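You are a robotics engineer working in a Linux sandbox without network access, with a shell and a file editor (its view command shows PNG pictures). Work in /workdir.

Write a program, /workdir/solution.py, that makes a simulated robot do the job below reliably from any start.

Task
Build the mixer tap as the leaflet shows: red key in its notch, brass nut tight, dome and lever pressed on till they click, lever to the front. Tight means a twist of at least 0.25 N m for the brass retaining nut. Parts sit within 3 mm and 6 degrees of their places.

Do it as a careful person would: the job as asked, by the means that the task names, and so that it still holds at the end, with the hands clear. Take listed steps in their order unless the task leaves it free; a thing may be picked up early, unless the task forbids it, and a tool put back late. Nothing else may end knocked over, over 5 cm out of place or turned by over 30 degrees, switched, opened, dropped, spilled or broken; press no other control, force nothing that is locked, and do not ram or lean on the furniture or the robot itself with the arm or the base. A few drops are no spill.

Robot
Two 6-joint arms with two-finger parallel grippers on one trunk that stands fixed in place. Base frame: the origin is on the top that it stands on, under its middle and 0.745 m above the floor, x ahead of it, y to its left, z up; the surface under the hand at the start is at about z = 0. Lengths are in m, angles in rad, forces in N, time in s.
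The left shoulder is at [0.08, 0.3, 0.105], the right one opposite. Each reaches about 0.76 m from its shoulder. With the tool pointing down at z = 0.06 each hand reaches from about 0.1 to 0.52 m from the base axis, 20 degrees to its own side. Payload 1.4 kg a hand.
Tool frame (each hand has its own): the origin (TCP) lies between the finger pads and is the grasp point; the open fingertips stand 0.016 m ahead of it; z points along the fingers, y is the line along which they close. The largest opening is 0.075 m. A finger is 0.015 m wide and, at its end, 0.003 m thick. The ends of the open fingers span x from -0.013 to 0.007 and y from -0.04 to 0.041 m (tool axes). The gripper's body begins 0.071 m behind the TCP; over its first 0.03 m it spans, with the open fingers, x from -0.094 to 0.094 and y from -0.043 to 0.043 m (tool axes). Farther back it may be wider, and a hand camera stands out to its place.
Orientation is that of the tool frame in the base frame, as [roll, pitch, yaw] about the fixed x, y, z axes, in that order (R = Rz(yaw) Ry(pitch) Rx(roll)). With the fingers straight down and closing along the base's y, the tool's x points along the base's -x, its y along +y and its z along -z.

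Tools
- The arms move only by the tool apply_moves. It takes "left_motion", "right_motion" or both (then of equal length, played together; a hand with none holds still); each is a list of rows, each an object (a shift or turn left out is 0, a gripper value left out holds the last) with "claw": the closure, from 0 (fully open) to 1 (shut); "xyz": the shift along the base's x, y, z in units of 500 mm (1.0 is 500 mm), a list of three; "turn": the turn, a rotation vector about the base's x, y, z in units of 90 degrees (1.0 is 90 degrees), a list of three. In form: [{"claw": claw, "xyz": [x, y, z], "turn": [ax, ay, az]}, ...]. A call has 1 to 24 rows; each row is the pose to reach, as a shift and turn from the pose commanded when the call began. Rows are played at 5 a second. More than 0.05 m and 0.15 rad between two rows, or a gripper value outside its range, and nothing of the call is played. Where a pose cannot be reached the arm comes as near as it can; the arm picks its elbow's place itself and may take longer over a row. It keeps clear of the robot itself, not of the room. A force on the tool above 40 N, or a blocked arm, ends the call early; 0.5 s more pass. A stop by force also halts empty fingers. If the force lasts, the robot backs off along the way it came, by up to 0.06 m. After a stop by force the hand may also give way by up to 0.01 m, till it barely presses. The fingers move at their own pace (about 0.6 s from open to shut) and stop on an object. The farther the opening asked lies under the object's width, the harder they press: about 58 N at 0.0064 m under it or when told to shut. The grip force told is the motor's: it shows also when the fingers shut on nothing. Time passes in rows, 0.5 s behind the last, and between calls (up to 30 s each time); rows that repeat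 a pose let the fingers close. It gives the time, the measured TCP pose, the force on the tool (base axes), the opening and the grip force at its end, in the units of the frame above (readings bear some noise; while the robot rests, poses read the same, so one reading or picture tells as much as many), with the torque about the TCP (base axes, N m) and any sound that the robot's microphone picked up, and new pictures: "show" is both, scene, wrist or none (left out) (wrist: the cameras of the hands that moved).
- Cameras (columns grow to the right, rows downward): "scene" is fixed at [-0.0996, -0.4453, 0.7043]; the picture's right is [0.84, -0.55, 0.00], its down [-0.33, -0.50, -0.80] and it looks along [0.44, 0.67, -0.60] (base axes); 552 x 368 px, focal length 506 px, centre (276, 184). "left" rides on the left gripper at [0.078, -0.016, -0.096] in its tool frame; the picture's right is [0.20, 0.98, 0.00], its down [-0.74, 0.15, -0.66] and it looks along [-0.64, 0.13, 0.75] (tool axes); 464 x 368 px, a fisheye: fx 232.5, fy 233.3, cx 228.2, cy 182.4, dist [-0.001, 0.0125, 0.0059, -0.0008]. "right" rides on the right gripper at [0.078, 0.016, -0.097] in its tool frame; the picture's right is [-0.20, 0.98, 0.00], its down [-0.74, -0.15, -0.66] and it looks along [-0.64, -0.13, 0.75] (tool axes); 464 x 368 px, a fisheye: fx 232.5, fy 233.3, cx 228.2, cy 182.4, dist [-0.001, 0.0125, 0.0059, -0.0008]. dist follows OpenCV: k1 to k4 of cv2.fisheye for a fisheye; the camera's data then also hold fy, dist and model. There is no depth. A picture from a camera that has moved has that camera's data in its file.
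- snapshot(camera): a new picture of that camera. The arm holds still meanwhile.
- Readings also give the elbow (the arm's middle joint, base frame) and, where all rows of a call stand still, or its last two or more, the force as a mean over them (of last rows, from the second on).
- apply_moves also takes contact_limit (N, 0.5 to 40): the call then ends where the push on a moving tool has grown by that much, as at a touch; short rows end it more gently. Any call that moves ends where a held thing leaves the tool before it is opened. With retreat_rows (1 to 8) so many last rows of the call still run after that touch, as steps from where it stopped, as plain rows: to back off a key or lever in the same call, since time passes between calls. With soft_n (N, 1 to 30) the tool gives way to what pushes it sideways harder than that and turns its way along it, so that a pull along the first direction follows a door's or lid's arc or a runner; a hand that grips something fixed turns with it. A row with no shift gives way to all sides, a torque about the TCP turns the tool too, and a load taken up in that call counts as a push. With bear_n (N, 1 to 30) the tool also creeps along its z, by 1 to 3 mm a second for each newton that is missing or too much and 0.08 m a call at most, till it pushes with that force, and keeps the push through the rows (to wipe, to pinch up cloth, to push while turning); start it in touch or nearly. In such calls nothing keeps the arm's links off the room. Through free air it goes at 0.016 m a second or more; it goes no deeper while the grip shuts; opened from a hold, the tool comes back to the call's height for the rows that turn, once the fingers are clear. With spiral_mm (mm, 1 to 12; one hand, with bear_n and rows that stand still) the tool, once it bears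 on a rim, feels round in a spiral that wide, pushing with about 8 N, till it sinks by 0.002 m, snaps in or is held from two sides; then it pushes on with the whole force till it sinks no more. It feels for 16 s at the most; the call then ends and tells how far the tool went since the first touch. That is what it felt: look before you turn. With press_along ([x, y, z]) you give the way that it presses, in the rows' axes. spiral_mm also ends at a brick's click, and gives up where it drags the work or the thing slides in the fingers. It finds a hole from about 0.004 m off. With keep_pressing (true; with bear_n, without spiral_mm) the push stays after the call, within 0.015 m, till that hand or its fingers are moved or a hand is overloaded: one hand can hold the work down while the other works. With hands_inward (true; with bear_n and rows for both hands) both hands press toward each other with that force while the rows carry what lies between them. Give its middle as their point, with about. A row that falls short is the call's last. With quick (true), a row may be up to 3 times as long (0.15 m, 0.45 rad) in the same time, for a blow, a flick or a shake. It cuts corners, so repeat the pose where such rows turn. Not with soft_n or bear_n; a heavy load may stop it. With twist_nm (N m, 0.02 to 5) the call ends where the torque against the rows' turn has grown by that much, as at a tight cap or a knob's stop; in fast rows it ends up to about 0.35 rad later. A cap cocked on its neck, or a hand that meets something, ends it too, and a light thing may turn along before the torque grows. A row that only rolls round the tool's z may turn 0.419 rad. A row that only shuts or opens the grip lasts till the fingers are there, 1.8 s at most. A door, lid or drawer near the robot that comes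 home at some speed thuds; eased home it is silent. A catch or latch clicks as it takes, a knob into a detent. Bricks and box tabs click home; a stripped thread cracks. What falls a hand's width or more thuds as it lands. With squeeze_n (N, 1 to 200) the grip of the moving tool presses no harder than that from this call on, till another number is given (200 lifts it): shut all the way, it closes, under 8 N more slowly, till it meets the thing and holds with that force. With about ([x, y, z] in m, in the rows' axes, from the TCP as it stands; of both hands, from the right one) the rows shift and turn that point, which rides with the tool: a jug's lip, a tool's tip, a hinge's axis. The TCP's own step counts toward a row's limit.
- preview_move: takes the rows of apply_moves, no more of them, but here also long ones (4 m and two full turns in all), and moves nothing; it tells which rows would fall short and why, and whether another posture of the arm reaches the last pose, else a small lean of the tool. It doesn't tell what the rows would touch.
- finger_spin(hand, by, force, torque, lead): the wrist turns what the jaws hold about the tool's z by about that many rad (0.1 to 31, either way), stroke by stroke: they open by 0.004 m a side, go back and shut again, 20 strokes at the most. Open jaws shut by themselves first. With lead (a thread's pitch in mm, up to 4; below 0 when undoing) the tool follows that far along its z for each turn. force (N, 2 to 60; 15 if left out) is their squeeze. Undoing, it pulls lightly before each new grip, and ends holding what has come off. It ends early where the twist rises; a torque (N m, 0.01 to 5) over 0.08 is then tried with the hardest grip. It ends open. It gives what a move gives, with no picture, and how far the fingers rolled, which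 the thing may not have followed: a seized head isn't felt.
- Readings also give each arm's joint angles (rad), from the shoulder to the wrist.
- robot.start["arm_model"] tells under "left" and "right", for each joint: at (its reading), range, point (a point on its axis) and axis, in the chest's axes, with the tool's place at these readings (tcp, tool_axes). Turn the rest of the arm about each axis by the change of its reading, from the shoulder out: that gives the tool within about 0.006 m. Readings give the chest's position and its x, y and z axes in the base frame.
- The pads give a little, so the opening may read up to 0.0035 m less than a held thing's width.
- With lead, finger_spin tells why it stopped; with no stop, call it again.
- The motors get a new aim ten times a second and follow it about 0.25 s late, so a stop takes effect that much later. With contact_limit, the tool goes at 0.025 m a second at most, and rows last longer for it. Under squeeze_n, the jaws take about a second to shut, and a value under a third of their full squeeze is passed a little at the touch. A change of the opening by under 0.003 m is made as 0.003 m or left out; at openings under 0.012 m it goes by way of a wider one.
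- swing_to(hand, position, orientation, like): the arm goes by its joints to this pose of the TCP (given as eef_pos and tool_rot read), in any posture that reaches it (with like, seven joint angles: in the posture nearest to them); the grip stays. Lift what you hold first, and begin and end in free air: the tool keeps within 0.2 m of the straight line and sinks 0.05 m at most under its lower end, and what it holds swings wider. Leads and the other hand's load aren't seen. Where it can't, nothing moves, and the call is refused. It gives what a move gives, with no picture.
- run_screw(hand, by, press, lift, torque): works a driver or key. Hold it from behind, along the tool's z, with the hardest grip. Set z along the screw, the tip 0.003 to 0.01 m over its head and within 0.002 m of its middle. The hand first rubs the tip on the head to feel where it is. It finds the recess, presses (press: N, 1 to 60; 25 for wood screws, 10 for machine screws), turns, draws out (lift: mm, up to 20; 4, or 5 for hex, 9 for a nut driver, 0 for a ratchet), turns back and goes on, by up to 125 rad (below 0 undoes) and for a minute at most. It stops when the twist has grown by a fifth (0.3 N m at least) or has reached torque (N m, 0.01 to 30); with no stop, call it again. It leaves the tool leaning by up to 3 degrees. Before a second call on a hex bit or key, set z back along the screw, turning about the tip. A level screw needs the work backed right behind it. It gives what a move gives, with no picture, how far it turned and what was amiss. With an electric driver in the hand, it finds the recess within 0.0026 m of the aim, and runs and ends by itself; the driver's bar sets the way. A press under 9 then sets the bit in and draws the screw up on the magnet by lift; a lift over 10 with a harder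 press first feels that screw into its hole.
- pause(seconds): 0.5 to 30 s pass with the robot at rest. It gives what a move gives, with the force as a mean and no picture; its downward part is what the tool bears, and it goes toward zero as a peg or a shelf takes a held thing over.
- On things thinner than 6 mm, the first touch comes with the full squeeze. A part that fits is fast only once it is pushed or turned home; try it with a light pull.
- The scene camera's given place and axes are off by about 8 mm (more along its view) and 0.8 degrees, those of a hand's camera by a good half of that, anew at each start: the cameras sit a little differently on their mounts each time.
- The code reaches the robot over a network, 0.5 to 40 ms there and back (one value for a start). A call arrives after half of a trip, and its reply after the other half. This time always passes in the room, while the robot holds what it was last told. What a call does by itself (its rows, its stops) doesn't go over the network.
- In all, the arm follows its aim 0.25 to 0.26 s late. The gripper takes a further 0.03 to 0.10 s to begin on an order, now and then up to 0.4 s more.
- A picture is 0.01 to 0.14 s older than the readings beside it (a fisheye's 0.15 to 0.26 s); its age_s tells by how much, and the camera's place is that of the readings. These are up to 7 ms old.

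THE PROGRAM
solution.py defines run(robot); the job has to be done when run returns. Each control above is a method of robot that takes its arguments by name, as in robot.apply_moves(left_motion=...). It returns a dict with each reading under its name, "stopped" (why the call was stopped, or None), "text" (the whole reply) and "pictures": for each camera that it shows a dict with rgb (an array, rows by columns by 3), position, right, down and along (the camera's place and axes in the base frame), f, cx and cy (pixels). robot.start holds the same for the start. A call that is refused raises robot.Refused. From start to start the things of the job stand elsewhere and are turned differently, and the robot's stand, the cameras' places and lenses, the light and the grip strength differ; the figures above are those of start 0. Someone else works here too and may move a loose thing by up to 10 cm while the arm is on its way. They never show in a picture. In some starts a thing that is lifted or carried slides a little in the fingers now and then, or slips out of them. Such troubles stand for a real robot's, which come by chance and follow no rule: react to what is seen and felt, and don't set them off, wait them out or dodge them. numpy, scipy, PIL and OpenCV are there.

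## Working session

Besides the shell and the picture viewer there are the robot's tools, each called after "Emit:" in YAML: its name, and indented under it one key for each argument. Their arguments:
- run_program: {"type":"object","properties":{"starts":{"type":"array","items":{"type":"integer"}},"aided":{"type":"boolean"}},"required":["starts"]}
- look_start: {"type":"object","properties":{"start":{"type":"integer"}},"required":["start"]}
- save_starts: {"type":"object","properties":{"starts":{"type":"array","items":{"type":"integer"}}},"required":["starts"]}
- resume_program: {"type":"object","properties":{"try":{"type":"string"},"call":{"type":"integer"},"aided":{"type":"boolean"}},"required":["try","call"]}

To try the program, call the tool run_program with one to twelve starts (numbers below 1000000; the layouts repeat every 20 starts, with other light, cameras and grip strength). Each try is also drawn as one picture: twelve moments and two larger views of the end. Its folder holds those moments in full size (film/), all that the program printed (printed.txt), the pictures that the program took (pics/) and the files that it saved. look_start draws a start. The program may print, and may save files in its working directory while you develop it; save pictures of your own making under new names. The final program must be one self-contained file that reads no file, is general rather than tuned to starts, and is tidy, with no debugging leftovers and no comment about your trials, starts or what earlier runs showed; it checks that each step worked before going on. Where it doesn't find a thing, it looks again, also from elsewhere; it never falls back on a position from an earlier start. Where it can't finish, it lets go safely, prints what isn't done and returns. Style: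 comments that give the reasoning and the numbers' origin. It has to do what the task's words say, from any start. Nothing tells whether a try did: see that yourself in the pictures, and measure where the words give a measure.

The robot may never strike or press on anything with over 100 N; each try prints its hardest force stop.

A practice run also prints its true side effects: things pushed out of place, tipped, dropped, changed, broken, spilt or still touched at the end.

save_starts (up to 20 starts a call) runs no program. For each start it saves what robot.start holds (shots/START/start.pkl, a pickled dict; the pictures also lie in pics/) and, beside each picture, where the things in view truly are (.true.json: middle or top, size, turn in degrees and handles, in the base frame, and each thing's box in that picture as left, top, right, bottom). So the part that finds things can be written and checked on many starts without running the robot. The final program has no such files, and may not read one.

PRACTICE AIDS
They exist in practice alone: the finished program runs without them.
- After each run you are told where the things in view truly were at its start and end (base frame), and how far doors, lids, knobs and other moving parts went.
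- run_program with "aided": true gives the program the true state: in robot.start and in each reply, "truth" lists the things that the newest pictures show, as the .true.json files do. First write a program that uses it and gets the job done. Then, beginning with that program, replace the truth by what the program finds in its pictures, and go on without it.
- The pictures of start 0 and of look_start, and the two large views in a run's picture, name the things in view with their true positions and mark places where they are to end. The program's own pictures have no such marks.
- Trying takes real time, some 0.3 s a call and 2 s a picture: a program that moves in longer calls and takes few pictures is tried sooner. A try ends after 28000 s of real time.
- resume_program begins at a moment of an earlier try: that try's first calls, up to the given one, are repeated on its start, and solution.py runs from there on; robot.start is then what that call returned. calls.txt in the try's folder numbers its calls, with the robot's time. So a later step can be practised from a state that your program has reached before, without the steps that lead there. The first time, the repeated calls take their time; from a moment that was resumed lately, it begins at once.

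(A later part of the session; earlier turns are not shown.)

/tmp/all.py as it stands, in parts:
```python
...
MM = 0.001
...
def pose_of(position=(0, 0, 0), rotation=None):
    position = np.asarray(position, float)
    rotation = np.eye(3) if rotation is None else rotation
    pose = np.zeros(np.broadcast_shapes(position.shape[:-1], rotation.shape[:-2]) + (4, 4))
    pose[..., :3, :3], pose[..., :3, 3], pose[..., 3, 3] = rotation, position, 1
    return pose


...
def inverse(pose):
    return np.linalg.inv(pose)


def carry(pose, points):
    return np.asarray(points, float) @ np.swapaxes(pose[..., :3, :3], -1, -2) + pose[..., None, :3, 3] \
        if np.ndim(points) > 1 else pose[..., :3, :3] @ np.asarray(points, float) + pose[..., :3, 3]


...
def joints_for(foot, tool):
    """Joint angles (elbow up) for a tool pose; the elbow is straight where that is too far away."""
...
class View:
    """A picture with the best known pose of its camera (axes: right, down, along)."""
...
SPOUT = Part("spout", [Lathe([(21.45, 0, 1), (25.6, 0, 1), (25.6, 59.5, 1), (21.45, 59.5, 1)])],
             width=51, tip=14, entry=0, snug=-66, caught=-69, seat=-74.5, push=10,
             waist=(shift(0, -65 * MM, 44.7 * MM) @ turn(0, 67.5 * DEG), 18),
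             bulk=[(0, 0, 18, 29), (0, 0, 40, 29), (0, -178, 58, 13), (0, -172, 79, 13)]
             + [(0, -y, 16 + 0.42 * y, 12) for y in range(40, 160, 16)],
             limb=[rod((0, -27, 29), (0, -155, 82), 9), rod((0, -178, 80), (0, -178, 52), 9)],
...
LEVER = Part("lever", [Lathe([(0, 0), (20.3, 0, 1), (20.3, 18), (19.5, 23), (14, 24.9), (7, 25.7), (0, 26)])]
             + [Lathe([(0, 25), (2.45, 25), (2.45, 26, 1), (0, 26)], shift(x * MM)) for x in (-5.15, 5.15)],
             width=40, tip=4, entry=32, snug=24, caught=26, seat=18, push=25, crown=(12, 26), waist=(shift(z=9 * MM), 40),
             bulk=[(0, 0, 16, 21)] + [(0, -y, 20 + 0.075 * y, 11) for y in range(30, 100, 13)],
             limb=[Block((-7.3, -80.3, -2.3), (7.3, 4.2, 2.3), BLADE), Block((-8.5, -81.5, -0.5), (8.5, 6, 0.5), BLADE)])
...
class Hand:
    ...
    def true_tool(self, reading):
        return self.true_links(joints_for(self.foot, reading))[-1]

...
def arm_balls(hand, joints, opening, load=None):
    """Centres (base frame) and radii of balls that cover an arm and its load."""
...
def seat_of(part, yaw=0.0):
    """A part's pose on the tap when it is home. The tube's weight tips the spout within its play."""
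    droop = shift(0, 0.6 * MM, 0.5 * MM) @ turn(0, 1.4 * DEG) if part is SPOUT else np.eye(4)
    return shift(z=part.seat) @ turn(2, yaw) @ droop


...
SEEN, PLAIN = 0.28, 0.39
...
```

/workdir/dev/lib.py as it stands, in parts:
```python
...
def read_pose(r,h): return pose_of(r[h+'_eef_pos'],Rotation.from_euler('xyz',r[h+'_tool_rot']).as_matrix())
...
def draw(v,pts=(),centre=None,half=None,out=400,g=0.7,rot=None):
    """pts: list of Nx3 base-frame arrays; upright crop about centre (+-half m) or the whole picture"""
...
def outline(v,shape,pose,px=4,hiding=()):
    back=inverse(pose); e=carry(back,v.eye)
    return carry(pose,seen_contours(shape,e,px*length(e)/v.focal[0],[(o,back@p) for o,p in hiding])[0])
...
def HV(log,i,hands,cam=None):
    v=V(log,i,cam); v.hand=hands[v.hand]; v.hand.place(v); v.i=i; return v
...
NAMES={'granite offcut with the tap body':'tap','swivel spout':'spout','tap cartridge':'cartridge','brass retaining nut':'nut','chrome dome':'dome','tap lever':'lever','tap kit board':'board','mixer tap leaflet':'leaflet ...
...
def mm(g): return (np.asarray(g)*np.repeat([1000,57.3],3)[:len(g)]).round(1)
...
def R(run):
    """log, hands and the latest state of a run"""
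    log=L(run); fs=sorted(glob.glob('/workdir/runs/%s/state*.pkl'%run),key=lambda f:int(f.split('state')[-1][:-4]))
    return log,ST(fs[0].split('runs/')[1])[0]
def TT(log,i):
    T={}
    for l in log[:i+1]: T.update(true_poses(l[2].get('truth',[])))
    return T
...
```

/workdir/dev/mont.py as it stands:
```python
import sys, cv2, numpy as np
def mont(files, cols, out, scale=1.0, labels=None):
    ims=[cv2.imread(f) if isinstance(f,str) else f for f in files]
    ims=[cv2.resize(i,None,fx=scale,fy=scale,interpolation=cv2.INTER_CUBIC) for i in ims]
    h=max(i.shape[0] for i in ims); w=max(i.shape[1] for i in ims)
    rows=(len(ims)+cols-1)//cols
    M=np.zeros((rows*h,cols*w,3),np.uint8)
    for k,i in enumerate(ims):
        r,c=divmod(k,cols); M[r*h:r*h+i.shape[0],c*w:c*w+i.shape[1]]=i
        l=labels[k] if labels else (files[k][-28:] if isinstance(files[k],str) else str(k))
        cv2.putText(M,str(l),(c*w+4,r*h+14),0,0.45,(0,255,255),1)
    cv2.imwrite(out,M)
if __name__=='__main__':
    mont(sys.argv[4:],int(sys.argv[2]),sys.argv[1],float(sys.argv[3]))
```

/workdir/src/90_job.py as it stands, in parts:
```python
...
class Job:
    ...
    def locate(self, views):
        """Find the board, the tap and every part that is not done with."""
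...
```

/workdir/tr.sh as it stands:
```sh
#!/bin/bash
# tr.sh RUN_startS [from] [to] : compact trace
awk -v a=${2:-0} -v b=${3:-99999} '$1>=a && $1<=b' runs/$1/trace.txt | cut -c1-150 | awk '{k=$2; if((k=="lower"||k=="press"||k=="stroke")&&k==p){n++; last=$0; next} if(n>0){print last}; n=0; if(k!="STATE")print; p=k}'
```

```bash
cd /workdir && ./tr.sh 032_start36 0 | grep -v "^[0-9]* \(lower\|press\|stroke\|dab\|see tap\)" | cut -c1-140 | awk '$1<330 || $1>510' | grep -v "find \(nut\|dome\)"
```

```text
32 tap [330.5 186.9 144.8 -0 -0 -90.4] 0.56
32 find spout [293.8 512.1 17.9 15.7 1.3 -8] 0.46 1.00 T([0.281, 0.423, 0.037], -8.0, 16, -0.036)
32 find cartridge [422.1 79.4 11.1 0 0 180] 0.57 0.77419657 T([0.422, 0.081, 0.043], 178.0, 0, 0.009)
32 find lever [305.7 -22.9 8.4 0 0 -89.8] 0.54 1.00 T([0.264, -0.024, 0.025], -90.0, 0, 0.009)
32 plan spout left 1.02 20.00 True False
35 see spout [1.1 -0.8 -1.6 -0.2 -1.7 -1.1] 0.54 T([0.281, 0.423, 0.037], -8.0, 16, -0.036)
41 see spout [0.2 0.9 0.5 0.8 -0.3 0.2] 0.47 T([0.281, 0.423, 0.037], -8.0, 16, -0.036)
44 see spout [0.1 0.7 0.2 0.3 -0.1 -0.4] 0.37 T([0.281, 0.423, 0.037], -8.0, 16, -0.036)
47 held [0.5 0.1 -0.1 1.4 -15.5 2.1] 0.50 T([0.27, 0.414, 0.059], -14.0, 29, -0.034)
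48 DROP spout 3 7
48 setback dropped on purpose
81 tap [330.9 186.3 144.8 -0 -0 -90.5] 0.56
81 find cartridge [421.8 78.3 12.2 0 0 175] 0.60 0.07091574 T([0.422, 0.081, 0.043], 178.0, 0, 0.009)
84 find cartridge [420.7 78 13.1 0 0 180] 0.60 0.55015767 T([0.422, 0.081, 0.043], 178.0, 0, 0.009)
84 find lever [304.7 -22.9 9.9 0 0 -90] 0.53 1.00 T([0.264, -0.024, 0.025], -90.0, 0, 0.009)
84 find spout [333.4 520.5 19.3 17.4 -1.7 -17.6] 0.48 1.00 T([0.306, 0.434, 0.038], -17.0, 16, -0.036)
98 find spout [333.2 521.1 17.4 17 -2.1 -18] 0.46 1.00 T([0.306, 0.434, 0.038], -17.0, 16, -0.036)
98 plan spout left 2.30 16.00 True False
101 see spout [1.2 -0.2 -1.5 -1.8 -0 0.1] 0.61 T([0.306, 0.434, 0.038], -17.0, 16, -0.036)
103 see spout [-0.5 0 -0.1 -0.2 0.4 0.5] 0.41 T([0.306, 0.434, 0.038], -17.0, 16, -0.036)
105 see spout [-1.2 0.1 0.9 0.3 -0.5 -0.3] 0.47 T([0.306, 0.434, 0.038], -17.0, 16, -0.036)
110 held [0.9 0.3 -0.4 0.3 -1.4 -0.9] 0.55 T([0.293, 0.419, 0.077], -17.0, 14, 0.006)
112 held [-0.2 -0.1 -0.4 0 -25.7 7.5] 0.46 T([0.259, 0.214, 0.184], -105.0, 26, 0.096)
112 setback the spout has slipped too far in the fingers
130 tap [330.5 185.9 144.3 -0 -0 -90.6] 0.52
132 held [0.2 -0.2 0.2 -0 -2.5 -0.2] 0.50 T([0.315, 0.358, 0.082], -90.0, 19, 0.004)
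145 plan spout left 1.08 20.00 True False
148 see spout [1.8 -0.6 0.4 -0.3 0.3 -0.7] 0.60 T([0.324, 0.363, 0.037], -90.0, 16, -0.036)
152 see spout [-2.1 -0.9 0.8 -0.5 0.4 -0.6] 0.42 T([0.324, 0.363, 0.037], -90.0, 16, -0.036)
155 see spout [1.2 -0.4 0.2 0.7 -0.5 0] 0.42 T([0.324, 0.363, 0.037], -90.0, 16, -0.036)
160 held [0.7 0.1 0.9 0.5 0 0.3] 0.54 T([0.302, 0.359, 0.078], -90.0, 14, 0.007)
162 held [-0.1 0.3 0.2 -0.1 -3.4 0.1] 0.52 T([0.253, 0.189, 0.214], -89.0, 5, 0.159)
168 held [0.6 0.2 -0.3 0.1 0.8 0.6] 0.53 T([0.25, 0.185, 0.201], -89.0, 1, 0.154)
174 held [-0.4 0.1 0.3 -0 0.1 0.2] 0.52 T([0.249, 0.184, 0.192], -89.0, 2, 0.143)
179 held [-0 0.1 -0 -0.1 0.1 0.1] 0.51 T([0.249, 0.184, 0.188], -89.0, 2, 0.138)
215 on tap spout [-0.1 0.9 -73.5 1 -0 0.4] 0.57 [-0.1 0.8 -74.4 0.4 0.3 0.2] 0.59 T([0.248, 0.186, 0.113], -90.0, 1, 0.065)
215 plan cartridge left 2.80 28.00 True False
218 see cartridge [1.2 -2.6 -0.9 -1.4 -0.8 -1.6] 0.63 T([0.422, 0.081, 0.043], 178.0, 0, 0.009)
222 see cartridge [0.6 -0.2 -1.5 0.2 -0.1 -0.6] 0.51 T([0.422, 0.081, 0.043], 178.0, 0, 0.009)
226 see cartridge [0.2 0.8 0.2 0.1 0.2 0.1] 0.58 T([0.422, 0.081, 0.043], 178.0, 0, 0.009)
229 held [-0 -0.1 -0.1 0.1 0.2 -0] 0.61 T([0.419, 0.082, 0.087], 178.0, 1, 0.053)
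231 held [-0.6 0.2 1.3 -0.1 0.8 0.1] 0.54 T([0.327, 0.184, 0.206], -91.0, 1, 0.172)
234 held [-0.3 -0.1 0.3 0.1 1.1 -0.1] 0.55 T([0.329, 0.187, 0.188], -90.0, 1, 0.154)
240 held [-0.4 0.2 0.6 -0 0.4 0] 0.54 T([0.328, 0.188, 0.182], -90.0, 1, 0.148)
276 on tap cartridge [-0.1 -0.1 -33.9 0.1 0 -0.1] 0.61 [-0.1 -0.1 -34 0.2 0 -0.1] 0.62 T([0.328, 0.187, 0.144], -91.0, 1, 0.11)
276 plan nut left 2.87 24.00 True False
279 see nut [-2 -3.2 1.6 0 0 0] 0.66 T([0.385, -0.092, 0.016], -23.0, 0, 0.009)
283 see nut [-0 -0.2 -0.4 0 0 0] 0.61 T([0.385, -0.092, 0.016], -23.0, 0, 0.009)
286 see nut [-0.4 0.7 0.4 0 0 0] 0.54 T([0.385, -0.092, 0.016], -23.0, 0, 0.009)
289 held [-2.6 0.1 -1.5 -0 -0.9 0] 0.52 T([0.385, -0.093, 0.065], -23.0, 0, 0.058)
290 !! stopped in row 5 (left hand): the held thing left the tool; the commanded pose is now the   
290 setback stopped in row 5 (left hand): the held thing left the tool
322 tap [330.8 187.1 145.2 -0.4 0 -90.3] 0.50
322 find lever [304.6 -23 10.2 0 0 -89.8] 0.52 1.00 T([0.264, -0.024, 0.025], -90.0, 0, 0.009)
512 !!  snap 
516 on tap dome [-0.1 -0.1 -12.5 0 -0.2 0] 0.34 [0.1 -0.1 -14.1 2.4 1.2 0] 0.38 T([0.33, 0.186, 0.144], -55.0, 0, 0.129)
516 plan lever left 1.65 24.00 True False
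519 see lever [1 -0.8 -1.3 0 0 -0.5] 0.51 T([0.264, -0.024, 0.025], -90.0, 0, 0.009)
525 see lever [-1.1 -0.2 1.2 0 0 -0.6] 0.46 T([0.264, -0.024, 0.025], -90.0, 0, 0.009)
530 see lever [0.5 -0.2 0.1 0 0 -0.1] 0.43 T([0.264, -0.024, 0.025], -90.0, 0, 0.009)
533 !! stopped in row 2 (left hand): the held thing left the tool; the commanded pose is now the   
533 setback stopped in row 2 (left hand): the held thing left the tool
565 tap [331 186.9 144.8 -0.2 -0.2 -90.7] 0.49
565 find lever [300.6 -19.9 10.3 -0 -0 -90.2] 0.50 1.00 T([0.26, -0.021, 0.025], -90.0, 0, 0.009)
578 find lever [301.6 -19.6 12.9 -0 -0 -90.7] 0.45 1.00 T([0.26, -0.021, 0.025], -90.0, 0, 0.009)
578 plan lever left 1.61 24.00 True False
581 see lever [-0.1 -1.5 -3.9 0 0 0] 0.49 T([0.26, -0.021, 0.025], -90.0, 0, 0.009)
583 see lever [-0.6 -0.5 0.7 0 0 -0.7] 0.44 T([0.26, -0.021, 0.025], -90.0, 0, 0.009)
586 see lever [-0.1 0.1 0.5 0 0 0] 0.45 T([0.26, -0.021, 0.025], -90.0, 0, 0.009)
589 held [-1.1 -0.1 0.3 0.2 0.7 0.1] 0.52 T([0.259, -0.019, 0.068], -90.0, 2, 0.051)
590 !!  thud 
590 DROP lever 5 9
590 setback dropped on purpose
621 tap [331.2 187.1 144.6 -0.2 -0.2 -90.6] 0.48
621 find lever [329.3 81.7 54.3 37.6 -16.9 -43.9] 0.58 1.00 T([0.299, 0.053, 0.04], -45.0, 41, -0.012)
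633 find lever [267.2 48.2 42.7 99.9 -53.2 98.2] 0.19 1.00 T([0.299, 0.053, 0.04], -45.0, 41, -0.012)
637 find lever [287.1 56.3 24.9 -84.6 91.9 -114.7] 0.20 1.00 T([0.299, 0.053, 0.04], -45.0, 41, -0.012)
641 find lever [287.1 56.3 24.9 -84.6 91.9 -114.7] 0.20 1.00 T([0.299, 0.053, 0.04], -45.0, 41, -0.012)
646 find lever [287.1 56.3 24.9 -84.6 91.9 -114.7] 0.20 1.00 T([0.299, 0.053, 0.04], -45.0, 41, -0.012)
649 find lever [287.1 56.3 24.9 -84.6 91.9 -114.7] 0.20 1.00 T([0.299, 0.053, 0.04], -45.0, 41, -0.012)
649 setback no hand can get at the lever where it lies
679 tap [331.1 187 144.8 -0.2 -0.2 -90.6] 0.48
679 find lever [328.6 82.3 55.1 38.3 -15.7 -43.3] 0.55 1.00 T([0.299, 0.053, 0.04], -45.0, 41, -0.012)
691 find lever [285.4 34.4 13.6 -53.9 61.1 76.1] 0.18 1.00 T([0.299, 0.053, 0.04], -45.0, 41, -0.012)
694 find lever [285.4 34.4 13.6 -53.9 61.1 76.1] 0.18 1.00 T([0.299, 0.053, 0.04], -45.0, 41, -0.012)
697 find lever [285.4 34.4 13.6 -53.9 61.1 76.1] 0.18 1.00 T([0.299, 0.053, 0.04], -45.0, 41, -0.012)
702 find lever [285.4 34.4 13.6 -53.9 61.1 76.1] 0.18 1.00 T([0.299, 0.053, 0.04], -45.0, 41, -0.012)
705 find lever [285.4 34.4 13.6 -53.9 61.1 76.1] 0.18 1.00 T([0.299, 0.053, 0.04], -45.0, 41, -0.012)
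705 setback no hand can get at the lever where it lies
735 tap [331.1 186.9 144.8 -0.2 -0.2 -90.6] 0.47
735 find lever [328.3 82.4 55.1 38.5 -15.1 -42.9] 0.55 1.00 T([0.299, 0.053, 0.04], -45.0, 41, -0.012)
747 find lever [273.7 53.8 31.3 -86.7 92.9 -123.2] 0.19 1.00 T([0.299, 0.053, 0.04], -45.0, 41, -0.012)
751 find lever [273.7 53.8 31.3 -86.7 92.9 -123.2] 0.19 1.00 T([0.299, 0.053, 0.04], -45.0, 41, -0.012)
754 find lever [273.7 53.8 31.3 -86.7 92.9 -123.2] 0.19 1.00 T([0.299, 0.053, 0.04], -45.0, 41, -0.012)
757 find lever [273.7 53.8 31.3 -86.7 92.9 -123.2] 0.19 1.00 T([0.299, 0.053, 0.04], -45.0, 41, -0.012)
760 find lever [273.7 53.8 31.3 -86.7 92.9 -123.2] 0.19 1.00 T([0.299, 0.053, 0.04], -45.0, 41, -0.012)
760 setback no hand can get at the lever where it lies
790 tap [330.8 186.5 144.9 -0.2 -0.2 -90.7] 0.48
790 find lever [328.2 82.3 55 38.6 -15 -43] 0.55 1.00 T([0.299, 0.053, 0.04], -45.0, 41, -0.012)
802 find lever [359.4 73.3 10 0 0 -65.4] 0.26 1.00 T([0.299, 0.053, 0.04], -45.0, 41, -0.012)
805 find lever [279.6 30.4 43 -111.6 58.7 64.6] 0.24 1.00 T([0.299, 0.053, 0.04], -45.0, 41, -0.012)
809 find lever [279.6 30.4 43 -111.6 58.7 64.6] 0.24 1.00 T([0.299, 0.053, 0.04], -45.0, 41, -0.012)
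814 find lever [175.6 568.8 8.2 0 0 -0.2] 0.30 1.00 T([0.299, 0.053, 0.04], -45.0, 41, -0.012)
818 find lever [270 56.7 27.7 -129.7 92.5 -76.3] 0.19 1.00 T([0.299, 0.053, 0.04], -45.0, 41, -0.012)
818 setback no hand can get at the lever where it lies
849 tap [331.2 186.7 144.8 -0.2 -0.2 -90.6] 0.47
849 find lever [328.5 82.2 55 38.7 -15.1 -43.1] 0.54 1.00 T([0.299, 0.053, 0.04], -45.0, 41, -0.012)
861 find lever [272.1 51.2 27.3 57.4 -76.2 130.5] 0.21 1.00 T([0.299, 0.053, 0.04], -45.0, 41, -0.012)
864 find lever [272.2 51.2 27.1 56.7 -75.7 130.8] 0.21 1.00 T([0.299, 0.053, 0.04], -45.0, 41, -0.012)
867 find lever [270.8 53.7 36.4 103.5 -84 109.7] 0.22 1.00 T([0.299, 0.053, 0.04], -45.0, 41, -0.012)
870 find lever [270.8 53.7 36.4 103.5 -84 109.7] 0.22 1.00 T([0.299, 0.053, 0.04], -45.0, 41, -0.012)
873 find lever [176.8 564 8.3 0 0 -0] 0.29 1.00 T([0.299, 0.053, 0.04], -45.0, 41, -0.012)
873 plan lever left 1.14 24.00 True False
876 see lever [-11.6 -6.7 -9.3 0 0 -0.1] 0.26 T([0.299, 0.053, 0.04], -45.0, 41, -0.012)
876 setback the lever is not where it was
909 tap [330.8 186.7 144.9 -0.2 -0.2 -90.6] 0.47
909 find lever [328.4 82.3 54.6 38.5 -14.8 -42.9] 0.55 1.00 T([0.299, 0.053, 0.04], -45.0, 41, -0.012)
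922 find lever [271 52.2 31.7 101.8 -94.6 113.4] 0.18 1.00 T([0.299, 0.053, 0.04], -45.0, 41, -0.012)
925 find lever [271 52.2 31.7 101.8 -94.6 113.4] 0.18 1.00 T([0.299, 0.053, 0.04], -45.0, 41, -0.012)
930 find lever [271 52.2 31.7 101.8 -94.6 113.4] 0.18 1.00 T([0.299, 0.053, 0.04], -45.0, 41, -0.012)
933 find lever [271 52.2 31.7 101.8 -94.6 113.4] 0.18 1.00 T([0.299, 0.053, 0.04], -45.0, 41, -0.012)
936 find lever [271 52.2 31.7 101.8 -94.6 113.4] 0.18 1.00 T([0.299, 0.053, 0.04], -45.0, 41, -0.012)
936 setback no hand can get at the lever where it lies
```

```bash
cd /workdir && cat > /tmp/a.py <<'EOF'
exec(open('/workdir/dev/lib.py').read())
log,hands=R('032_start39'); h=hands['right']
for i in range(489,500):
    r=log[i][2]; print(i,r['right_contact_force'],r['right_moment'],r['right_tool_rot'],r['right_joint angles'],mm(np.r_[np.array(log[i][1]['right_motion'][-1].get('xyz',[0,0,0]))*0.5]))
T=TT(log,490); ims=[]
for i in (490,496):
    t={NAMES.get(t['name']):t for l in log[:i+1] for t in l[2].get('truth',[])}
    d=t['spout']['centre'][:2]-T['tap'][:2,3]; sp=pose_of(T['tap'][:3,3])@seat_of(SPOUT,np.arctan2(d[0],-d[1]))
    v=HV(log,i,hands); ims.append(draw(v,[outline(v,SPOUT.shape,sp),outline(v,LEVER.shape,TT(log,i)['lever'])],out=500))
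st=log[0][2]; v=View(st['pictures']['scene']); 
c,rad=arm_balls(h,joints_for(h.foot,read_pose(st,'right')),0.075)
im=draw(v,[c],out=500); ims.append(im)
cv2.imwrite('viz/a.png',np.hstack(ims))
EOF
OMP_NUM_THREADS=1 python3 /tmp/a.py
```

```text
489 [-0.4, -1.8, 0.0] [-0.04, 0.09, 0.01] [3.1, 0.607, -2.773] [0.696, 0.099, 0.0, 1.963, 0.485, 1.716, 0.271] [  59.7  442.1 -158.8]
490 [0.0, -1.0, 1.2] [-0.01, 0.04, 0.01] [3.1, 0.605, -2.773] [0.696, 0.101, 0.0, 1.963, 0.485, 1.716, 0.271] [0. 0. 0.]
491 [-0.6, -0.5, 3.5] [0.15, 0.0, 0.06] [3.091, 0.648, -2.777] [0.696, 0.157, 0.0, 2.012, 0.337, 1.719, 0.267] [  5.8   4.2 -34.6]
492 [0.0, -0.5, 6.3] [0.3, -0.15, 0.0] [3.086, 0.656, -2.784] [0.693, 0.159, 0.0, 2.021, 0.319, 1.719, 0.267] [ -6.9  -5.8 -12. ]
493 [-1.3, 1.8, 7.9] [0.44, -0.23, 0.04] [3.084, 0.656, -2.781] [0.696, 0.159, 0.0, 2.025, 0.314, 1.717, 0.267] [-6.  -3.9 -7.5]
494 [-0.8, -1.0, 3.9] [0.22, 0.0, 0.02] [3.131, 0.532, -2.745] [0.695, 0.208, 0.0, 2.047, 0.374, 1.712, 0.26] [-5.6 -4.6 -6.9]
495 [-2.4, -1.6, -1.4] [0.04, -0.06, -0.04] [3.131, 0.541, -2.748] [0.695, 0.194, 0.0, 2.044, 0.379, 1.714, 0.26] [ 7.3  5.9 15. ]
496 [0.2, 0.7, -0.4] [0.04, -0.04, 0.0] [3.133, 0.541, -2.746] [0.698, 0.194, 0.0, 2.044, 0.379, 1.716, 0.26] [0. 0. 0.]
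497 [5.4, 3.1, -0.3] [0.0, 0.13, 0.03] [3.114, 0.602, -2.772] [0.703, 0.178, 0.0, 2.075, 0.304, 1.73, 0.276] [6.  5.9 0.4]
498 [0.5, 0.8, 1.7] [-0.08, 0.08, -0.01] [3.108, 0.606, -2.777] [0.7, 0.178, 0.0, 2.084, 0.29, 1.728, 0.278] [ 0.1  0.4 -2.5]
499 [0.3, 0.2, 0.3] [-0.04, 0.03, 0.01] [3.107, 0.607, -2.777] [0.703, 0.178, 0.0, 2.087, 0.286, 1.728, 0.279] [-0.5  0.8 -0.8]
```

View /workdir/viz/a.png

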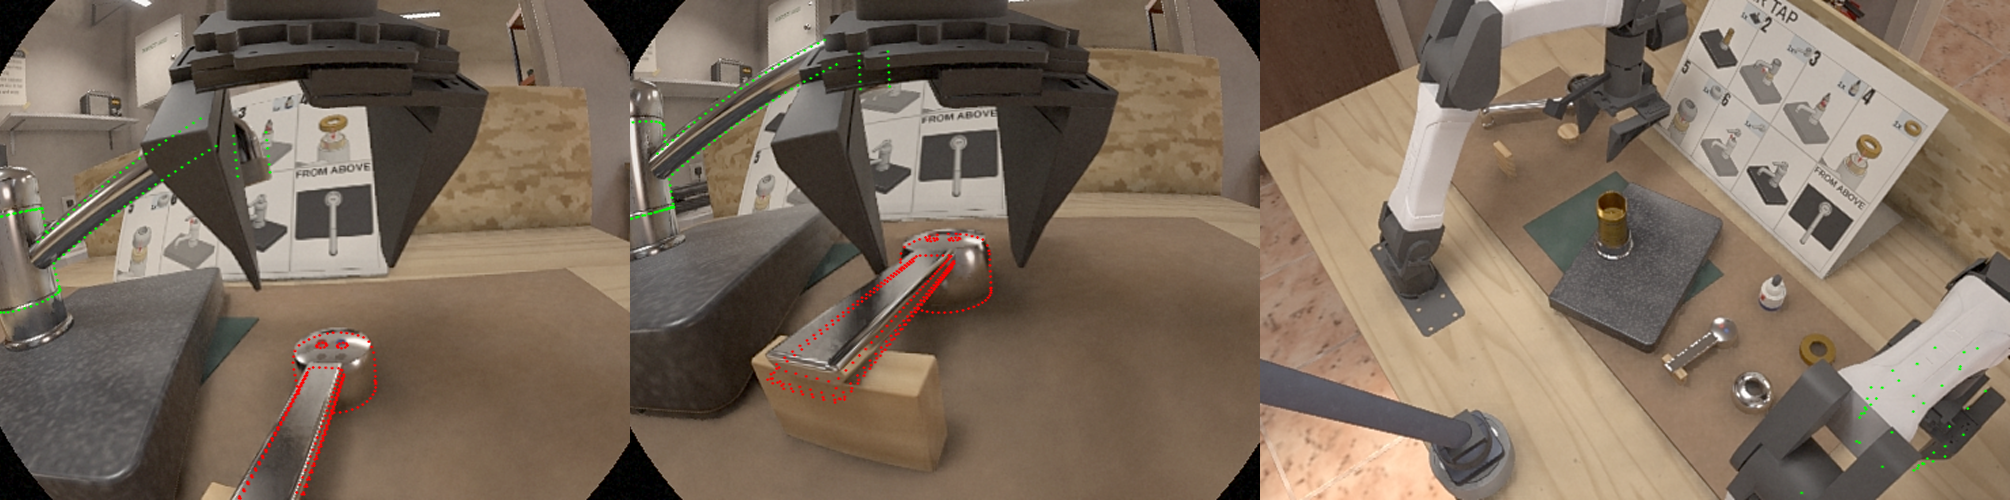

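```bash
cd /workdir && cat > /tmp/a.py <<'EOF'
exec(open('/workdir/dev/lib.py').read())
pts=np.array([(0,-60,43),(0,-90,55),(0,-120,67.5),(0,-150,80),(0,-165,84),(0,-176,78),(0,-178,54)])*MM
for run,calls,sd in (('032_start39',(490,492,494,496,500,507),'right'),('031_start22',(386,387,388,389,394,395),'right')):
    log,hands=R(run); print(run); h=hands[sd]
    for i in calls:
        r=log[i][2]; T=TT(log,i)
        t={NAMES.get(t['name']):t for l in log[:i+1] for t in l[2].get('truth',[])}
        d=t['spout']['centre'][:2]-T['tap'][:2,3]; sp=pose_of(T['tap'][:3,3])@seat_of(SPOUT,np.arctan2(d[0],-d[1]))
        tool=h.true_tool(read_pose(r,sd))
        print(i,r.get('heard'),t['spout']['centre'],' '.join(str((p*1000).round().astype(int).tolist()) for p in carry(inverse(tool)@sp,pts)),r[sd+'_moment'])
EOF
OMP_NUM_THREADS=1 python3 /tmp/a.py; python3 - <<'EOF'
import cv2
im=cv2.imread('/workdir/start0/pics/000_scene.png'); print(im.shape)
EOF
ls runs/032_start39/film | head -20
```

```text
032_start39
490 None [0.359, 0.074, 0.113] [-56, 144, 7] [-62, 114, -2] [-69, 84, -12] [-75, 54, -22] [-77, 39, -25] [-74, 28, -20] [-60, 26, -1] [-0.01, 0.04, 0.01]
492 None [0.364, 0.077, 0.113] [-59, 142, -16] [-68, 112, -24] [-77, 82, -32] [-86, 52, -40] [-89, 37, -43] [-86, 26, -38] [-71, 24, -19] [0.3, -0.15, 0.0]
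494 None [0.366, 0.078, 0.113] [-99, 145, -41] [-106, 114, -49] [-114, 84, -57] [-122, 53, -65] [-124, 38, -68] [-122, 28, -62] [-109, 27, -41] [0.22, 0.0, 0.02]
496 None [0.366, 0.078, 0.113] [-96, 144, -36] [-104, 114, -44] [-112, 83, -52] [-119, 53, -60] [-122, 38, -63] [-119, 27, -57] [-107, 26, -36] [0.04, -0.04, 0.0]
500 None [0.366, 0.078, 0.113] [-88, 144, -32] [-97, 114, -40] [-106, 84, -48] [-115, 53, -56] [-119, 38, -58] [-116, 28, -52] [-102, 26, -33] [-0.01, 0.02, 0.02]
507 None [0.366, 0.078, 0.113] [-62, 149, -5] [-71, 119, -12] [-80, 89, -20] [-90, 58, -27] [-93, 43, -29] [-91, 33, -23] [-77, 31, -3] [-0.02, 0.02, -0.07]
031_start22
386 None [0.279, 0.048, 0.113] [-203, -81, 13] [-177, -71, -3] [-152, -61, -21] [-126, -51, -38] [-113, -45, -44] [-101, -42, -40] [-95, -41, -17] [-0.02, -0.01, -0.01]
387 pop [0.279, 0.048, 0.113] [-211, -82, -37] [-184, -73, -53] [-158, -63, -69] [-132, -53, -86] [-118, -48, -92] [-107, -45, -87] [-102, -43, -64] [0.0, 0.06, 0.0]
388 None [0.279, 0.048, 0.113] [-210, -83, -46] [-184, -73, -62] [-157, -63, -78] [-131, -53, -93] [-117, -48, -99] [-106, -44, -94] [-101, -44, -71] [0.01, 0.05, 0.01]
389 snap [0.279, 0.048, 0.113] [-209, -82, -48] [-183, -73, -64] [-157, -63, -80] [-130, -53, -96] [-117, -48, -102] [-106, -44, -98] [-101, -43, -74] [-0.03, 0.03, 0.02]
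394 None [0.278, 0.048, 0.113] [-208, -85, -53] [-181, -74, -69] [-155, -64, -85] [-129, -53, -101] [-116, -48, -107] [-105, -44, -102] [-100, -43, -79] [-0.01, 0.0, 0.01]
395 pop [0.275, 0.048, 0.113] [-203, -78, -4] [-177, -67, -19] [-151, -56, -35] [-125, -45, -51] [-112, -39, -57] [-101, -34, -53] [-97, -33, -29] [-0.02, -0.07, 0.0]
(368, 552, 3)
00_0s.png
01_36s.png
02_97s.png
03_135s.png
04_186s.png
05_258s.png
06_324s.png
07_453s.png
08_623s.png
09_786s.png
10_922s.png
11_1068s.png
```

```bash
cd /workdir
f() { ./tr.sh $1 $2 $3 | grep -v "^[0-9]* \(lower\|press\|stroke\|dab\|see tap\|tap\)" | cut -c1-135; }; echo 37; f 032_start37 250 520 | grep -v "find \(lever\|dome\)"; echo 42; f 032_start42 130 | grep -v "find \(lever\|dome\|nut\)"
```

```text
37
265 find nut [297.4 -112.9 129.9 -1.1 2 -76] 0.41 1.00 T([0.328, -0.176, 0.048], 71.0, 180, 0.041)
276 setback the jaws shut to 22 mm on the nut
309 find nut [332.1 -176.3 39.6 10.7 -3 -163] 0.57 1.00 T([0.328, -0.176, 0.048], 71.0, 180, 0.041)
321 find nut [328.1 -175.5 55.8 -61.6 168.3 1.8] 0.49 1.00 T([0.328, -0.176, 0.048], 71.0, 180, 0.041)
321 plan nut right 4.37 155.00 True True
324 see nut [0 -0.5 0.7 3.1 -1.8 -0] 0.55 T([0.328, -0.176, 0.048], 71.0, 180, 0.041)
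326 see nut [0.3 0.5 -1.6 -2.6 1.1 -0] 0.48 T([0.328, -0.176, 0.048], 71.0, 180, 0.041)
332 see nut [-0.2 -1.2 0.7 -0.6 0.1 -0] 0.33 T([0.328, -0.176, 0.048], 71.0, 180, 0.041)
337 !! stopped in row 1 (right hand): the force on the tool passed its limit at 44 N (the reading  
337 setback stopped in row 1 (right hand): the force on the tool passed its limit at 44 N (the readings are from after the stop)
370 find nut [328.4 -174.9 56.2 -60.3 165.2 -3.6] 0.52 1.00 T([0.328, -0.176, 0.048], 71.0, 180, 0.041)
382 find nut [327.5 -175.7 55.7 -110.1 140.4 -0.5] 0.50 1.00 T([0.328, -0.176, 0.048], 71.0, 180, 0.041)
382 plan nut right 3.91 155.00 True True
385 see nut [1 1.1 -0.5 1.5 0.8 0] 0.52 T([0.328, -0.176, 0.048], 71.0, 180, 0.041)
387 see nut [0.1 -0.6 0.2 -0.8 -0.2 -0] 0.49 T([0.328, -0.176, 0.048], 71.0, 180, 0.041)
393 see nut [-0 0 -1.1 -1.1 0.6 -0] 0.46 T([0.328, -0.175, 0.048], 71.0, 180, 0.041)
401 held [0.8 -0.2 -1.3 0.1 -0 -0] 0.38 T([0.358, -0.183, 0.069], 67.0, 171, 0.057)
401 meet 2.48
404 held [-0.3 -0.2 1 0 2.3 -0] 0.41 T([0.239, -0.016, 0.31], -1.0, 93, 0.276)
407 see nut [-2.4 2.9 -5.6 -3.4 -0.1 -1.8] 0.66 T([0.239, -0.016, 0.31], -1.0, 93, 0.275)
410 see nut [-0.7 0.8 -0.3 0.9 0.1 1.1] 0.62 T([0.239, -0.016, 0.31], -1.0, 93, 0.275)
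414 see nut [-0.2 0.3 -0.1 0.1 0 0.2] 0.63 T([0.239, -0.016, 0.309], -1.0, 93, 0.275)
421 held [-0.5 -0.1 0.9 -0 -0.5 0] 0.73 T([0.239, -0.016, 0.31], -1.0, 93, 0.275)
423 held [-0.4 0 0.5 0 1.7 -0] 0.56 T([0.218, 0.058, 0.065], 8.0, 2, 0.058)
466 find nut [222 57.3 7.2 0 0 180] 0.75 1.00 T([0.22, 0.056, 0.016], 8.0, 0, 0.009)
478 find nut [271.5 84.3 11.4 -0 -0 -135] 0.43 1.00 T([0.27, 0.083, 0.016], 8.0, 0, 0.009)
478 plan nut right 1.58 20.00 True False
482 see nut [-1 1.3 -1 0 0 0] 0.73 T([0.27, 0.083, 0.016], 8.0, 0, 0.009)
488 see nut [0.4 0 -0 0 0 0] 0.65 T([0.27, 0.083, 0.016], 8.0, 0, 0.009)
493 see nut [0.1 -0.4 0.1 0 0 0] 0.66 T([0.27, 0.083, 0.016], 8.0, 0, 0.009)
496 held [1.1 -0.5 -1.5 0.1 1.7 -0] 0.52 T([0.271, 0.082, 0.059], 8.0, 1, 0.052)
498 held [-0.6 -0.2 1.1 0 -3 -0] 0.64 T([0.297, -0.104, 0.201], -51.0, 2, 0.193)
504 held [-0.4 -0.2 0.7 0.1 -0 -0] 0.67 T([0.297, -0.11, 0.183], -52.0, 2, 0.175)
507 held [-0.2 -0.1 0.2 0.1 -0.1 -0] 0.65 T([0.295, -0.109, 0.177], -51.0, 2, 0.169)
42
131 find cartridge [441.2 13 10.1 -0 -0 -95] 0.48 1.0988612 T([0.437, 0.014, 0.043], -97.0, 0, 0.009)
131 plan cartridge left 3.73 28.00 True False
134 see cartridge [-1.5 -2.1 3.3 -1.6 -0.6 -0.4] 0.64 T([0.437, 0.014, 0.043], -97.0, 0, 0.009)
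138 see cartridge [0 0.1 -0.4 0.2 -0.3 -0.3] 0.56 T([0.437, 0.014, 0.043], -97.0, 0, 0.009)
141 see cartridge [-0.7 0.1 0.1 0.1 -0 -0.5] 0.51 T([0.437, 0.014, 0.043], -97.0, 0, 0.009)
144 held [-1.4 -0.1 -0.8 -0 -0.1 0] 0.63 T([0.436, 0.015, 0.093], -97.0, 0, 0.059)
145 !!  thud 
145 DROP cartridge 8 12
145 setback dropped on purpose
175 find cartridge [363.9 87.7 58.5 -41.4 91.4 -80.8] 0.47 1.7266887 T([0.396, 0.083, 0.06], -117.0, 90, 0.034)
187 find cartridge [312.5 5.3 29.1 90.8 -49.8 42.2] 0.26 1.00 T([0.4, 0.117, 0.057], 62.0, 90, 0.032)
190 find cartridge [312.5 5.3 29.1 90.8 -49.8 42.2] 0.26 1.00 T([0.4, 0.117, 0.057], 62.0, 90, 0.032)
193 find cartridge [312.5 5.3 29.1 90.8 -49.8 42.2] 0.26 1.00 T([0.4, 0.117, 0.057], 62.0, 90, 0.032)
193 plan cartridge right 4.30 85.00 True True
196 see cartridge [5.8 4.8 -2.6 -1 -1.8 -0.3] 0.16 T([0.4, 0.117, 0.057], 62.0, 90, 0.032)
196 setback the cartridge is not where it was
```

```bash
cd /workdir && f() { ./tr.sh $1 $2 $3 | grep -v "^[0-9]* \(lower\|press\|stroke\|dab\|see tap\|tap\)" | cut -c1-135; }; echo 38; f 032_start38 120 620 | grep -v "find \(lever\|dome\|nut\|cart\)"; echo 33; f 032_start33 48 200 | grep -v "find \(lever\|dome\|nut\|cart\)"
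```

```text
38
125 plan lever aside 5.74
129 see lever [5.9 0.4 -6.8 2.9 -3 0.4] 0.65 T([0.395, 0.009, 0.028], -99.0, 4, 0.009)
131 see lever [-3.5 -0.1 4.4 -3.9 0.1 1] 0.52 T([0.395, 0.009, 0.028], -99.0, 4, 0.009)
134 see lever [0.2 0.1 -0.5 -0 -0.4 0.8] 0.49 T([0.395, 0.009, 0.028], -99.0, 4, 0.009)
139 held [-0.6 -0.3 0.1 0.1 0.6 0.1] 0.47 T([0.394, 0.008, 0.074], -99.0, 4, 0.055)
141 held [0.6 -0.9 -0.2 -0.8 -4.8 -0.4] 0.51 T([0.16, -0.045, 0.067], -2.0, 3, 0.049)
152 plan spout left 4.11 20.00 True False
157 see spout [-0.4 -0.7 -1.2 0.9 1.4 -1.7] 0.59 T([0.302, 0.456, 0.035], -62.0, 18, -0.041)
159 see spout [-0.9 -0.2 0.5 -0 0 -0.2] 0.55 T([0.302, 0.456, 0.035], -62.0, 18, -0.041)
162 see spout [-0.3 0.9 0.5 0.4 -0.3 0.6] 0.44 T([0.302, 0.456, 0.035], -62.0, 18, -0.041)
166 held [0.1 0.3 -0.7 0.4 -3.2 -2] 0.49 T([0.283, 0.445, 0.073], -62.0, 18, -0.004)
167 !!  thud 
167 DROP spout 3 7
167 setback dropped on purpose
169 setback the left arm finds no clear way
171 setback the left arm finds no clear way
203 find spout [389 497.9 36.5 -33.6 -85.8 -45.2] 0.43 1.00 T([0.295, 0.484, 0.026], -141.0, 90, -0.011)
217 find spout [388.6 496 35.6 -33.6 -87.7 -45.7] 0.43 1.00 T([0.295, 0.484, 0.026], -141.0, 90, -0.011)
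217 plan spout left 6.28 70.73 True True
220 see spout [0.8 1.8 -3 1 1.8 -0] 0.44 T([0.295, 0.484, 0.026], -141.0, 90, -0.011)
222 see spout [0.3 0.1 -0 0.1 -0.1 0.2] 0.43 T([0.295, 0.484, 0.026], -141.0, 90, -0.011)
224 see spout [0.6 -1.1 1.5 -1.2 -1.4 -0.1] 0.42 T([0.295, 0.484, 0.026], -141.0, 90, -0.011)
230 !! stopped in row 1 (left hand): the held thing left the tool; the commanded pose is now the   
230 setback stopped in row 1 (left hand): the held thing left the tool
262 find spout [382.3 502.1 37.2 -30.3 -88.3 -40.8] 0.44 1.00 T([0.29, 0.481, 0.026], -136.0, 90, -0.011)
274 find spout [381.3 500.6 34.8 -29.7 -88.4 -41.3] 0.45 1.00 T([0.29, 0.481, 0.026], -136.0, 90, -0.011)
274 plan spout left 6.21 70.73 True True
277 see spout [1.3 2.2 -2 -0.3 1.9 -0.1] 0.48 T([0.29, 0.481, 0.026], -136.0, 90, -0.011)
280 see spout [0.2 0.2 0.2 0.3 -0.7 0.1] 0.45 T([0.29, 0.481, 0.026], -136.0, 90, -0.011)
282 see spout [0.2 -0.3 0 0.6 0.8 0.7] 0.45 T([0.29, 0.481, 0.026], -136.0, 90, -0.011)
287 held [-0.4 0.1 -0.7 -0.9 0.5 1.1] 0.52 T([0.284, 0.478, 0.065], -90.0, 82, 0.018)
287 meet 4.65
288 !! stopped in row 17 (left hand): the held thing left the tool; the commanded pose is now the thud 
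288 setback stopped in row 17 (left hand): the held thing left the tool
315 find spout [607.1 381.9 62.4 -145.3 -85.1 19.8] 0.40 1.00 T([0.523, 0.423, 0.037], 60.0, 168, -0.031)
327 find spout [606 374.5 64.3 -134.9 -91 9.3] 0.33 1.00 T([0.523, 0.423, 0.037], 60.0, 168, -0.031)
330 find spout [315 11.3 55.8 78.4 77.8 -43.8] 0.30 1.00 T([0.523, 0.423, 0.037], 60.0, 168, -0.031)
334 find spout [315 11.3 55.8 78.4 77.8 -43.8] 0.30 1.00 T([0.523, 0.423, 0.037], 60.0, 168, -0.031)
338 find spout [315 11.3 55.8 78.4 77.8 -43.8] 0.30 1.00 T([0.523, 0.423, 0.037], 60.0, 168, -0.031)
341 find spout [315 11.3 55.8 78.4 77.8 -43.8] 0.30 1.00 T([0.523, 0.423, 0.037], 60.0, 168, -0.031)
341 plan spout left 2.27 105.76 True True
344 see spout [1 -2.6 -0.3 -0.2 -0.2 -0] 0.10 T([0.523, 0.423, 0.037], 60.0, 168, -0.031)
344 setback the spout is not where it was
377 find spout [608.4 390.4 57.3 -150 -81.8 19.8] 0.42 1.00 T([0.523, 0.423, 0.037], 60.0, 168, -0.031)
389 find spout [603.1 377 66.1 -153 -79.3 22.1] 0.42 1.00 T([0.523, 0.423, 0.037], 60.0, 168, -0.031)
389 plan spout left 4.34 139.72 True True
392 see spout [0.1 -1.6 3.1 7 -5.3 2.9] 0.41 T([0.523, 0.423, 0.037], 60.0, 168, -0.031)
396 see spout [-0.6 -0.1 0.4 0.8 0 0.1] 0.43 T([0.523, 0.423, 0.037], 60.0, 168, -0.031)
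399 see spout [-1.2 -0.1 -0.5 0.1 -1.3 -0.5] 0.40 T([0.523, 0.423, 0.037], 60.0, 168, -0.031)
404 held [1.5 -0.1 1.7 -1.5 -0.9 0.2] 0.41 T([0.51, 0.422, 0.065], 58.0, 161, -0.011)
404 meet 1.72
408 held [1.3 0.1 0.6 6.5 5.4 -0] 0.48 T([0.189, -0.03, 0.26], -32.0, 89, 0.156)
412 see spout [-0.4 2.9 -10.1 -2.7 1.7 -0.9] 0.59 T([0.189, -0.03, 0.259], -32.0, 89, 0.156)
415 see spout [-0.3 -0.3 -0.2 0.1 -0.3 -0.2] 0.41 T([0.189, -0.03, 0.259], -32.0, 89, 0.156)
417 see spout [-1.2 -2.5 2.8 0.5 -0.4 0] 0.52 T([0.189, -0.03, 0.259], -32.0, 89, 0.155)
424 held [-0.2 -0.3 -0.2 0.1 0 0.9] 0.55 T([0.185, -0.031, 0.239], -34.0, 85, 0.132)
425 !!   ["an't take that pose from this posture; short by 0.007 m and 0.017 rad)"]
428 held [0.1 0.1 0.2 1.6 -18.2 5.6] 0.44 T([0.074, -0.169, 0.054], -99.0, 32, -0.042)
469 find spout [178.4 -177.1 7.3 12.9 -13.6 -92.3] 0.45 1.00 T([0.085, -0.178, 0.028], -91.0, 16, -0.045)
485 find spout [176 -180.4 8.2 13.8 -13.7 -89.8] 0.47 1.00 T([0.085, -0.178, 0.028], -91.0, 16, -0.045)
485 plan spout left 4.39 36.00 True False
489 see spout [0.2 1 0.9 0.4 1 -0.7] 0.46 T([0.085, -0.178, 0.028], -91.0, 16, -0.045)
492 see spout [0.1 0.2 -0.2 0.3 0.1 0.1] 0.42 T([0.085, -0.178, 0.028], -91.0, 16, -0.045)
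494 see spout [1.2 0.8 0.6 -0.1 0.1 0.1] 0.49 T([0.085, -0.178, 0.028], -91.0, 16, -0.045)
501 held [-0.8 0.1 0.1 -0.7 1.2 0.5] 0.58 T([0.076, -0.173, 0.061], -90.0, 18, -0.017)
503 held [0.4 0.2 -0.2 0.3 -0 -0.2] 0.77 T([0.332, 0.076, 0.214], 16.0, 3, 0.162)
508 held [0.3 0.1 -0.2 0.1 -0 -0.1] 0.76 T([0.343, 0.073, 0.2], 15.0, 1, 0.153)
512 held [-0.2 0 0.2 0 0 -0] 0.75 T([0.342, 0.072, 0.193], 15.0, 0, 0.147)
517 held [0.1 -0.1 -0.7 -0.2 -0.2 0.1] 0.72 T([0.343, 0.07, 0.19], 15.0, 0, 0.144)
553 on tap spout [0 0.6 -73.8 1.4 -0 0.3] 0.51 [0 0.6 -73.8 1.4 -0 0.2] 0.51 T([0.341, 0.073, 0.113], 16.0, 2, 0.065)
553 plan cartridge left 7.92 44.00 True False
556 see cartridge [-0.5 -3.9 1.3 -1.4 -0.6 1.5] 0.66 T([0.453, -0.051, 0.043], -89.0, 0, 0.009)
559 see cartridge [0 0.2 -0.2 0.1 -0.1 1.4] 0.63 T([0.453, -0.051, 0.043], -89.0, 0, 0.009)
561 see cartridge [-0.3 0.4 0 0.1 0 1.5] 0.58 T([0.453, -0.051, 0.043], -89.0, 0, 0.009)
565 held [-0.7 0.2 0.3 -0.1 0.5 0.1] 0.59 T([0.453, -0.05, 0.089], -86.0, 1, 0.055)
566 !!  thud 
566 DROP cartridge 6 10
566 setback dropped on purpose
33
48 held [1 0.3 -1.1 0.4 -2.1 0.7] 0.49 T([0.296, 0.448, 0.075], -82.0, 16, 0.002)
49 !!  thud 
49 DROP spout 14 18
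49 setback dropped on purpose
53 setback the left arm finds no clear way
87 find spout [450.2 174.3 67.2 -98.8 -61.2 -106.1] 0.48 1.00 T([0.42, 0.261, 0.045], 138.0, 90, -0.008)
101 find spout [450 171.2 66 -93.5 -60.4 -109.1] 0.51 1.00 T([0.42, 0.261, 0.045], 138.0, 90, -0.008)
101 plan spout left 6.93 70.73 True True
104 see spout [-1.6 -0.2 2 -1 1 -1.3] 0.60 T([0.42, 0.261, 0.045], 138.0, 90, -0.008)
106 see spout [-0.5 0.7 0.4 -0 0.4 -0.2] 0.52 T([0.42, 0.261, 0.045], 138.0, 90, -0.008)
108 see spout [-1.3 0.3 0.7 -0.3 0.5 -0.6] 0.46 T([0.42, 0.261, 0.045], 138.0, 90, -0.008)
112 held [0.4 0 0.4 -0.4 1 0] 0.43 T([0.42, 0.262, 0.084], 150.0, 87, 0.028)
112 meet 4.81
115 held [0.9 -0.1 1.5 1.4 2.2 -1] 0.42 T([0.362, 0.036, 0.273], 142.0, 16, 0.202)
118 see spout [-3.9 -0.6 3.4 -3.6 -1.5 -6.6] 0.52 T([0.362, 0.035, 0.273], 142.0, 16, 0.202)
121 see spout [-0.9 3 -1 0.3 0.8 -0.2] 0.45 T([0.361, 0.035, 0.272], 141.0, 17, 0.2)
123 see spout [-0.5 -0.2 -0.3 -0.5 0.3 -0] 0.56 T([0.361, 0.036, 0.271], 141.0, 17, 0.199)
128 held [0 -0.3 0.8 0.3 2.2 -0.3] 0.67 T([0.356, 0.029, 0.256], 140.0, 15, 0.189)
130 held [0 -0.1 -0.7 0.1 -3.9 0.2] 0.64 T([0.164, 0.144, 0.08], -180.0, 13, 0.011)
169 find spout [159.5 44.7 3.9 -1.7 25.6 177.6] 0.61 1.00 T([0.158, 0.135, 0.029], -180.0, 16, -0.045)
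183 find spout [159.8 46.4 6.5 -0.7 25.8 176.5] 0.56 1.00 T([0.158, 0.135, 0.029], -180.0, 16, -0.045)
183 plan spout left 0.83 20.00 True False
186 see spout [-1.1 -1.6 -1 -0.5 0.3 0.4] 0.56 T([0.158, 0.135, 0.029], -180.0, 16, -0.045)
190 see spout [-0.6 0.5 0.3 0.7 0.6 0.4] 0.47 T([0.158, 0.135, 0.029], -180.0, 16, -0.045)
194 see spout [0.3 0.8 0.6 -0.3 -0.8 -0.2] 0.37 T([0.158, 0.135, 0.029], -180.0, 16, -0.045)
199 held [0.1 0.1 0.1 -1.2 -15.7 -5.6] 0.46 T([0.146, 0.154, 0.049], -173.0, 28, -0.043)
```

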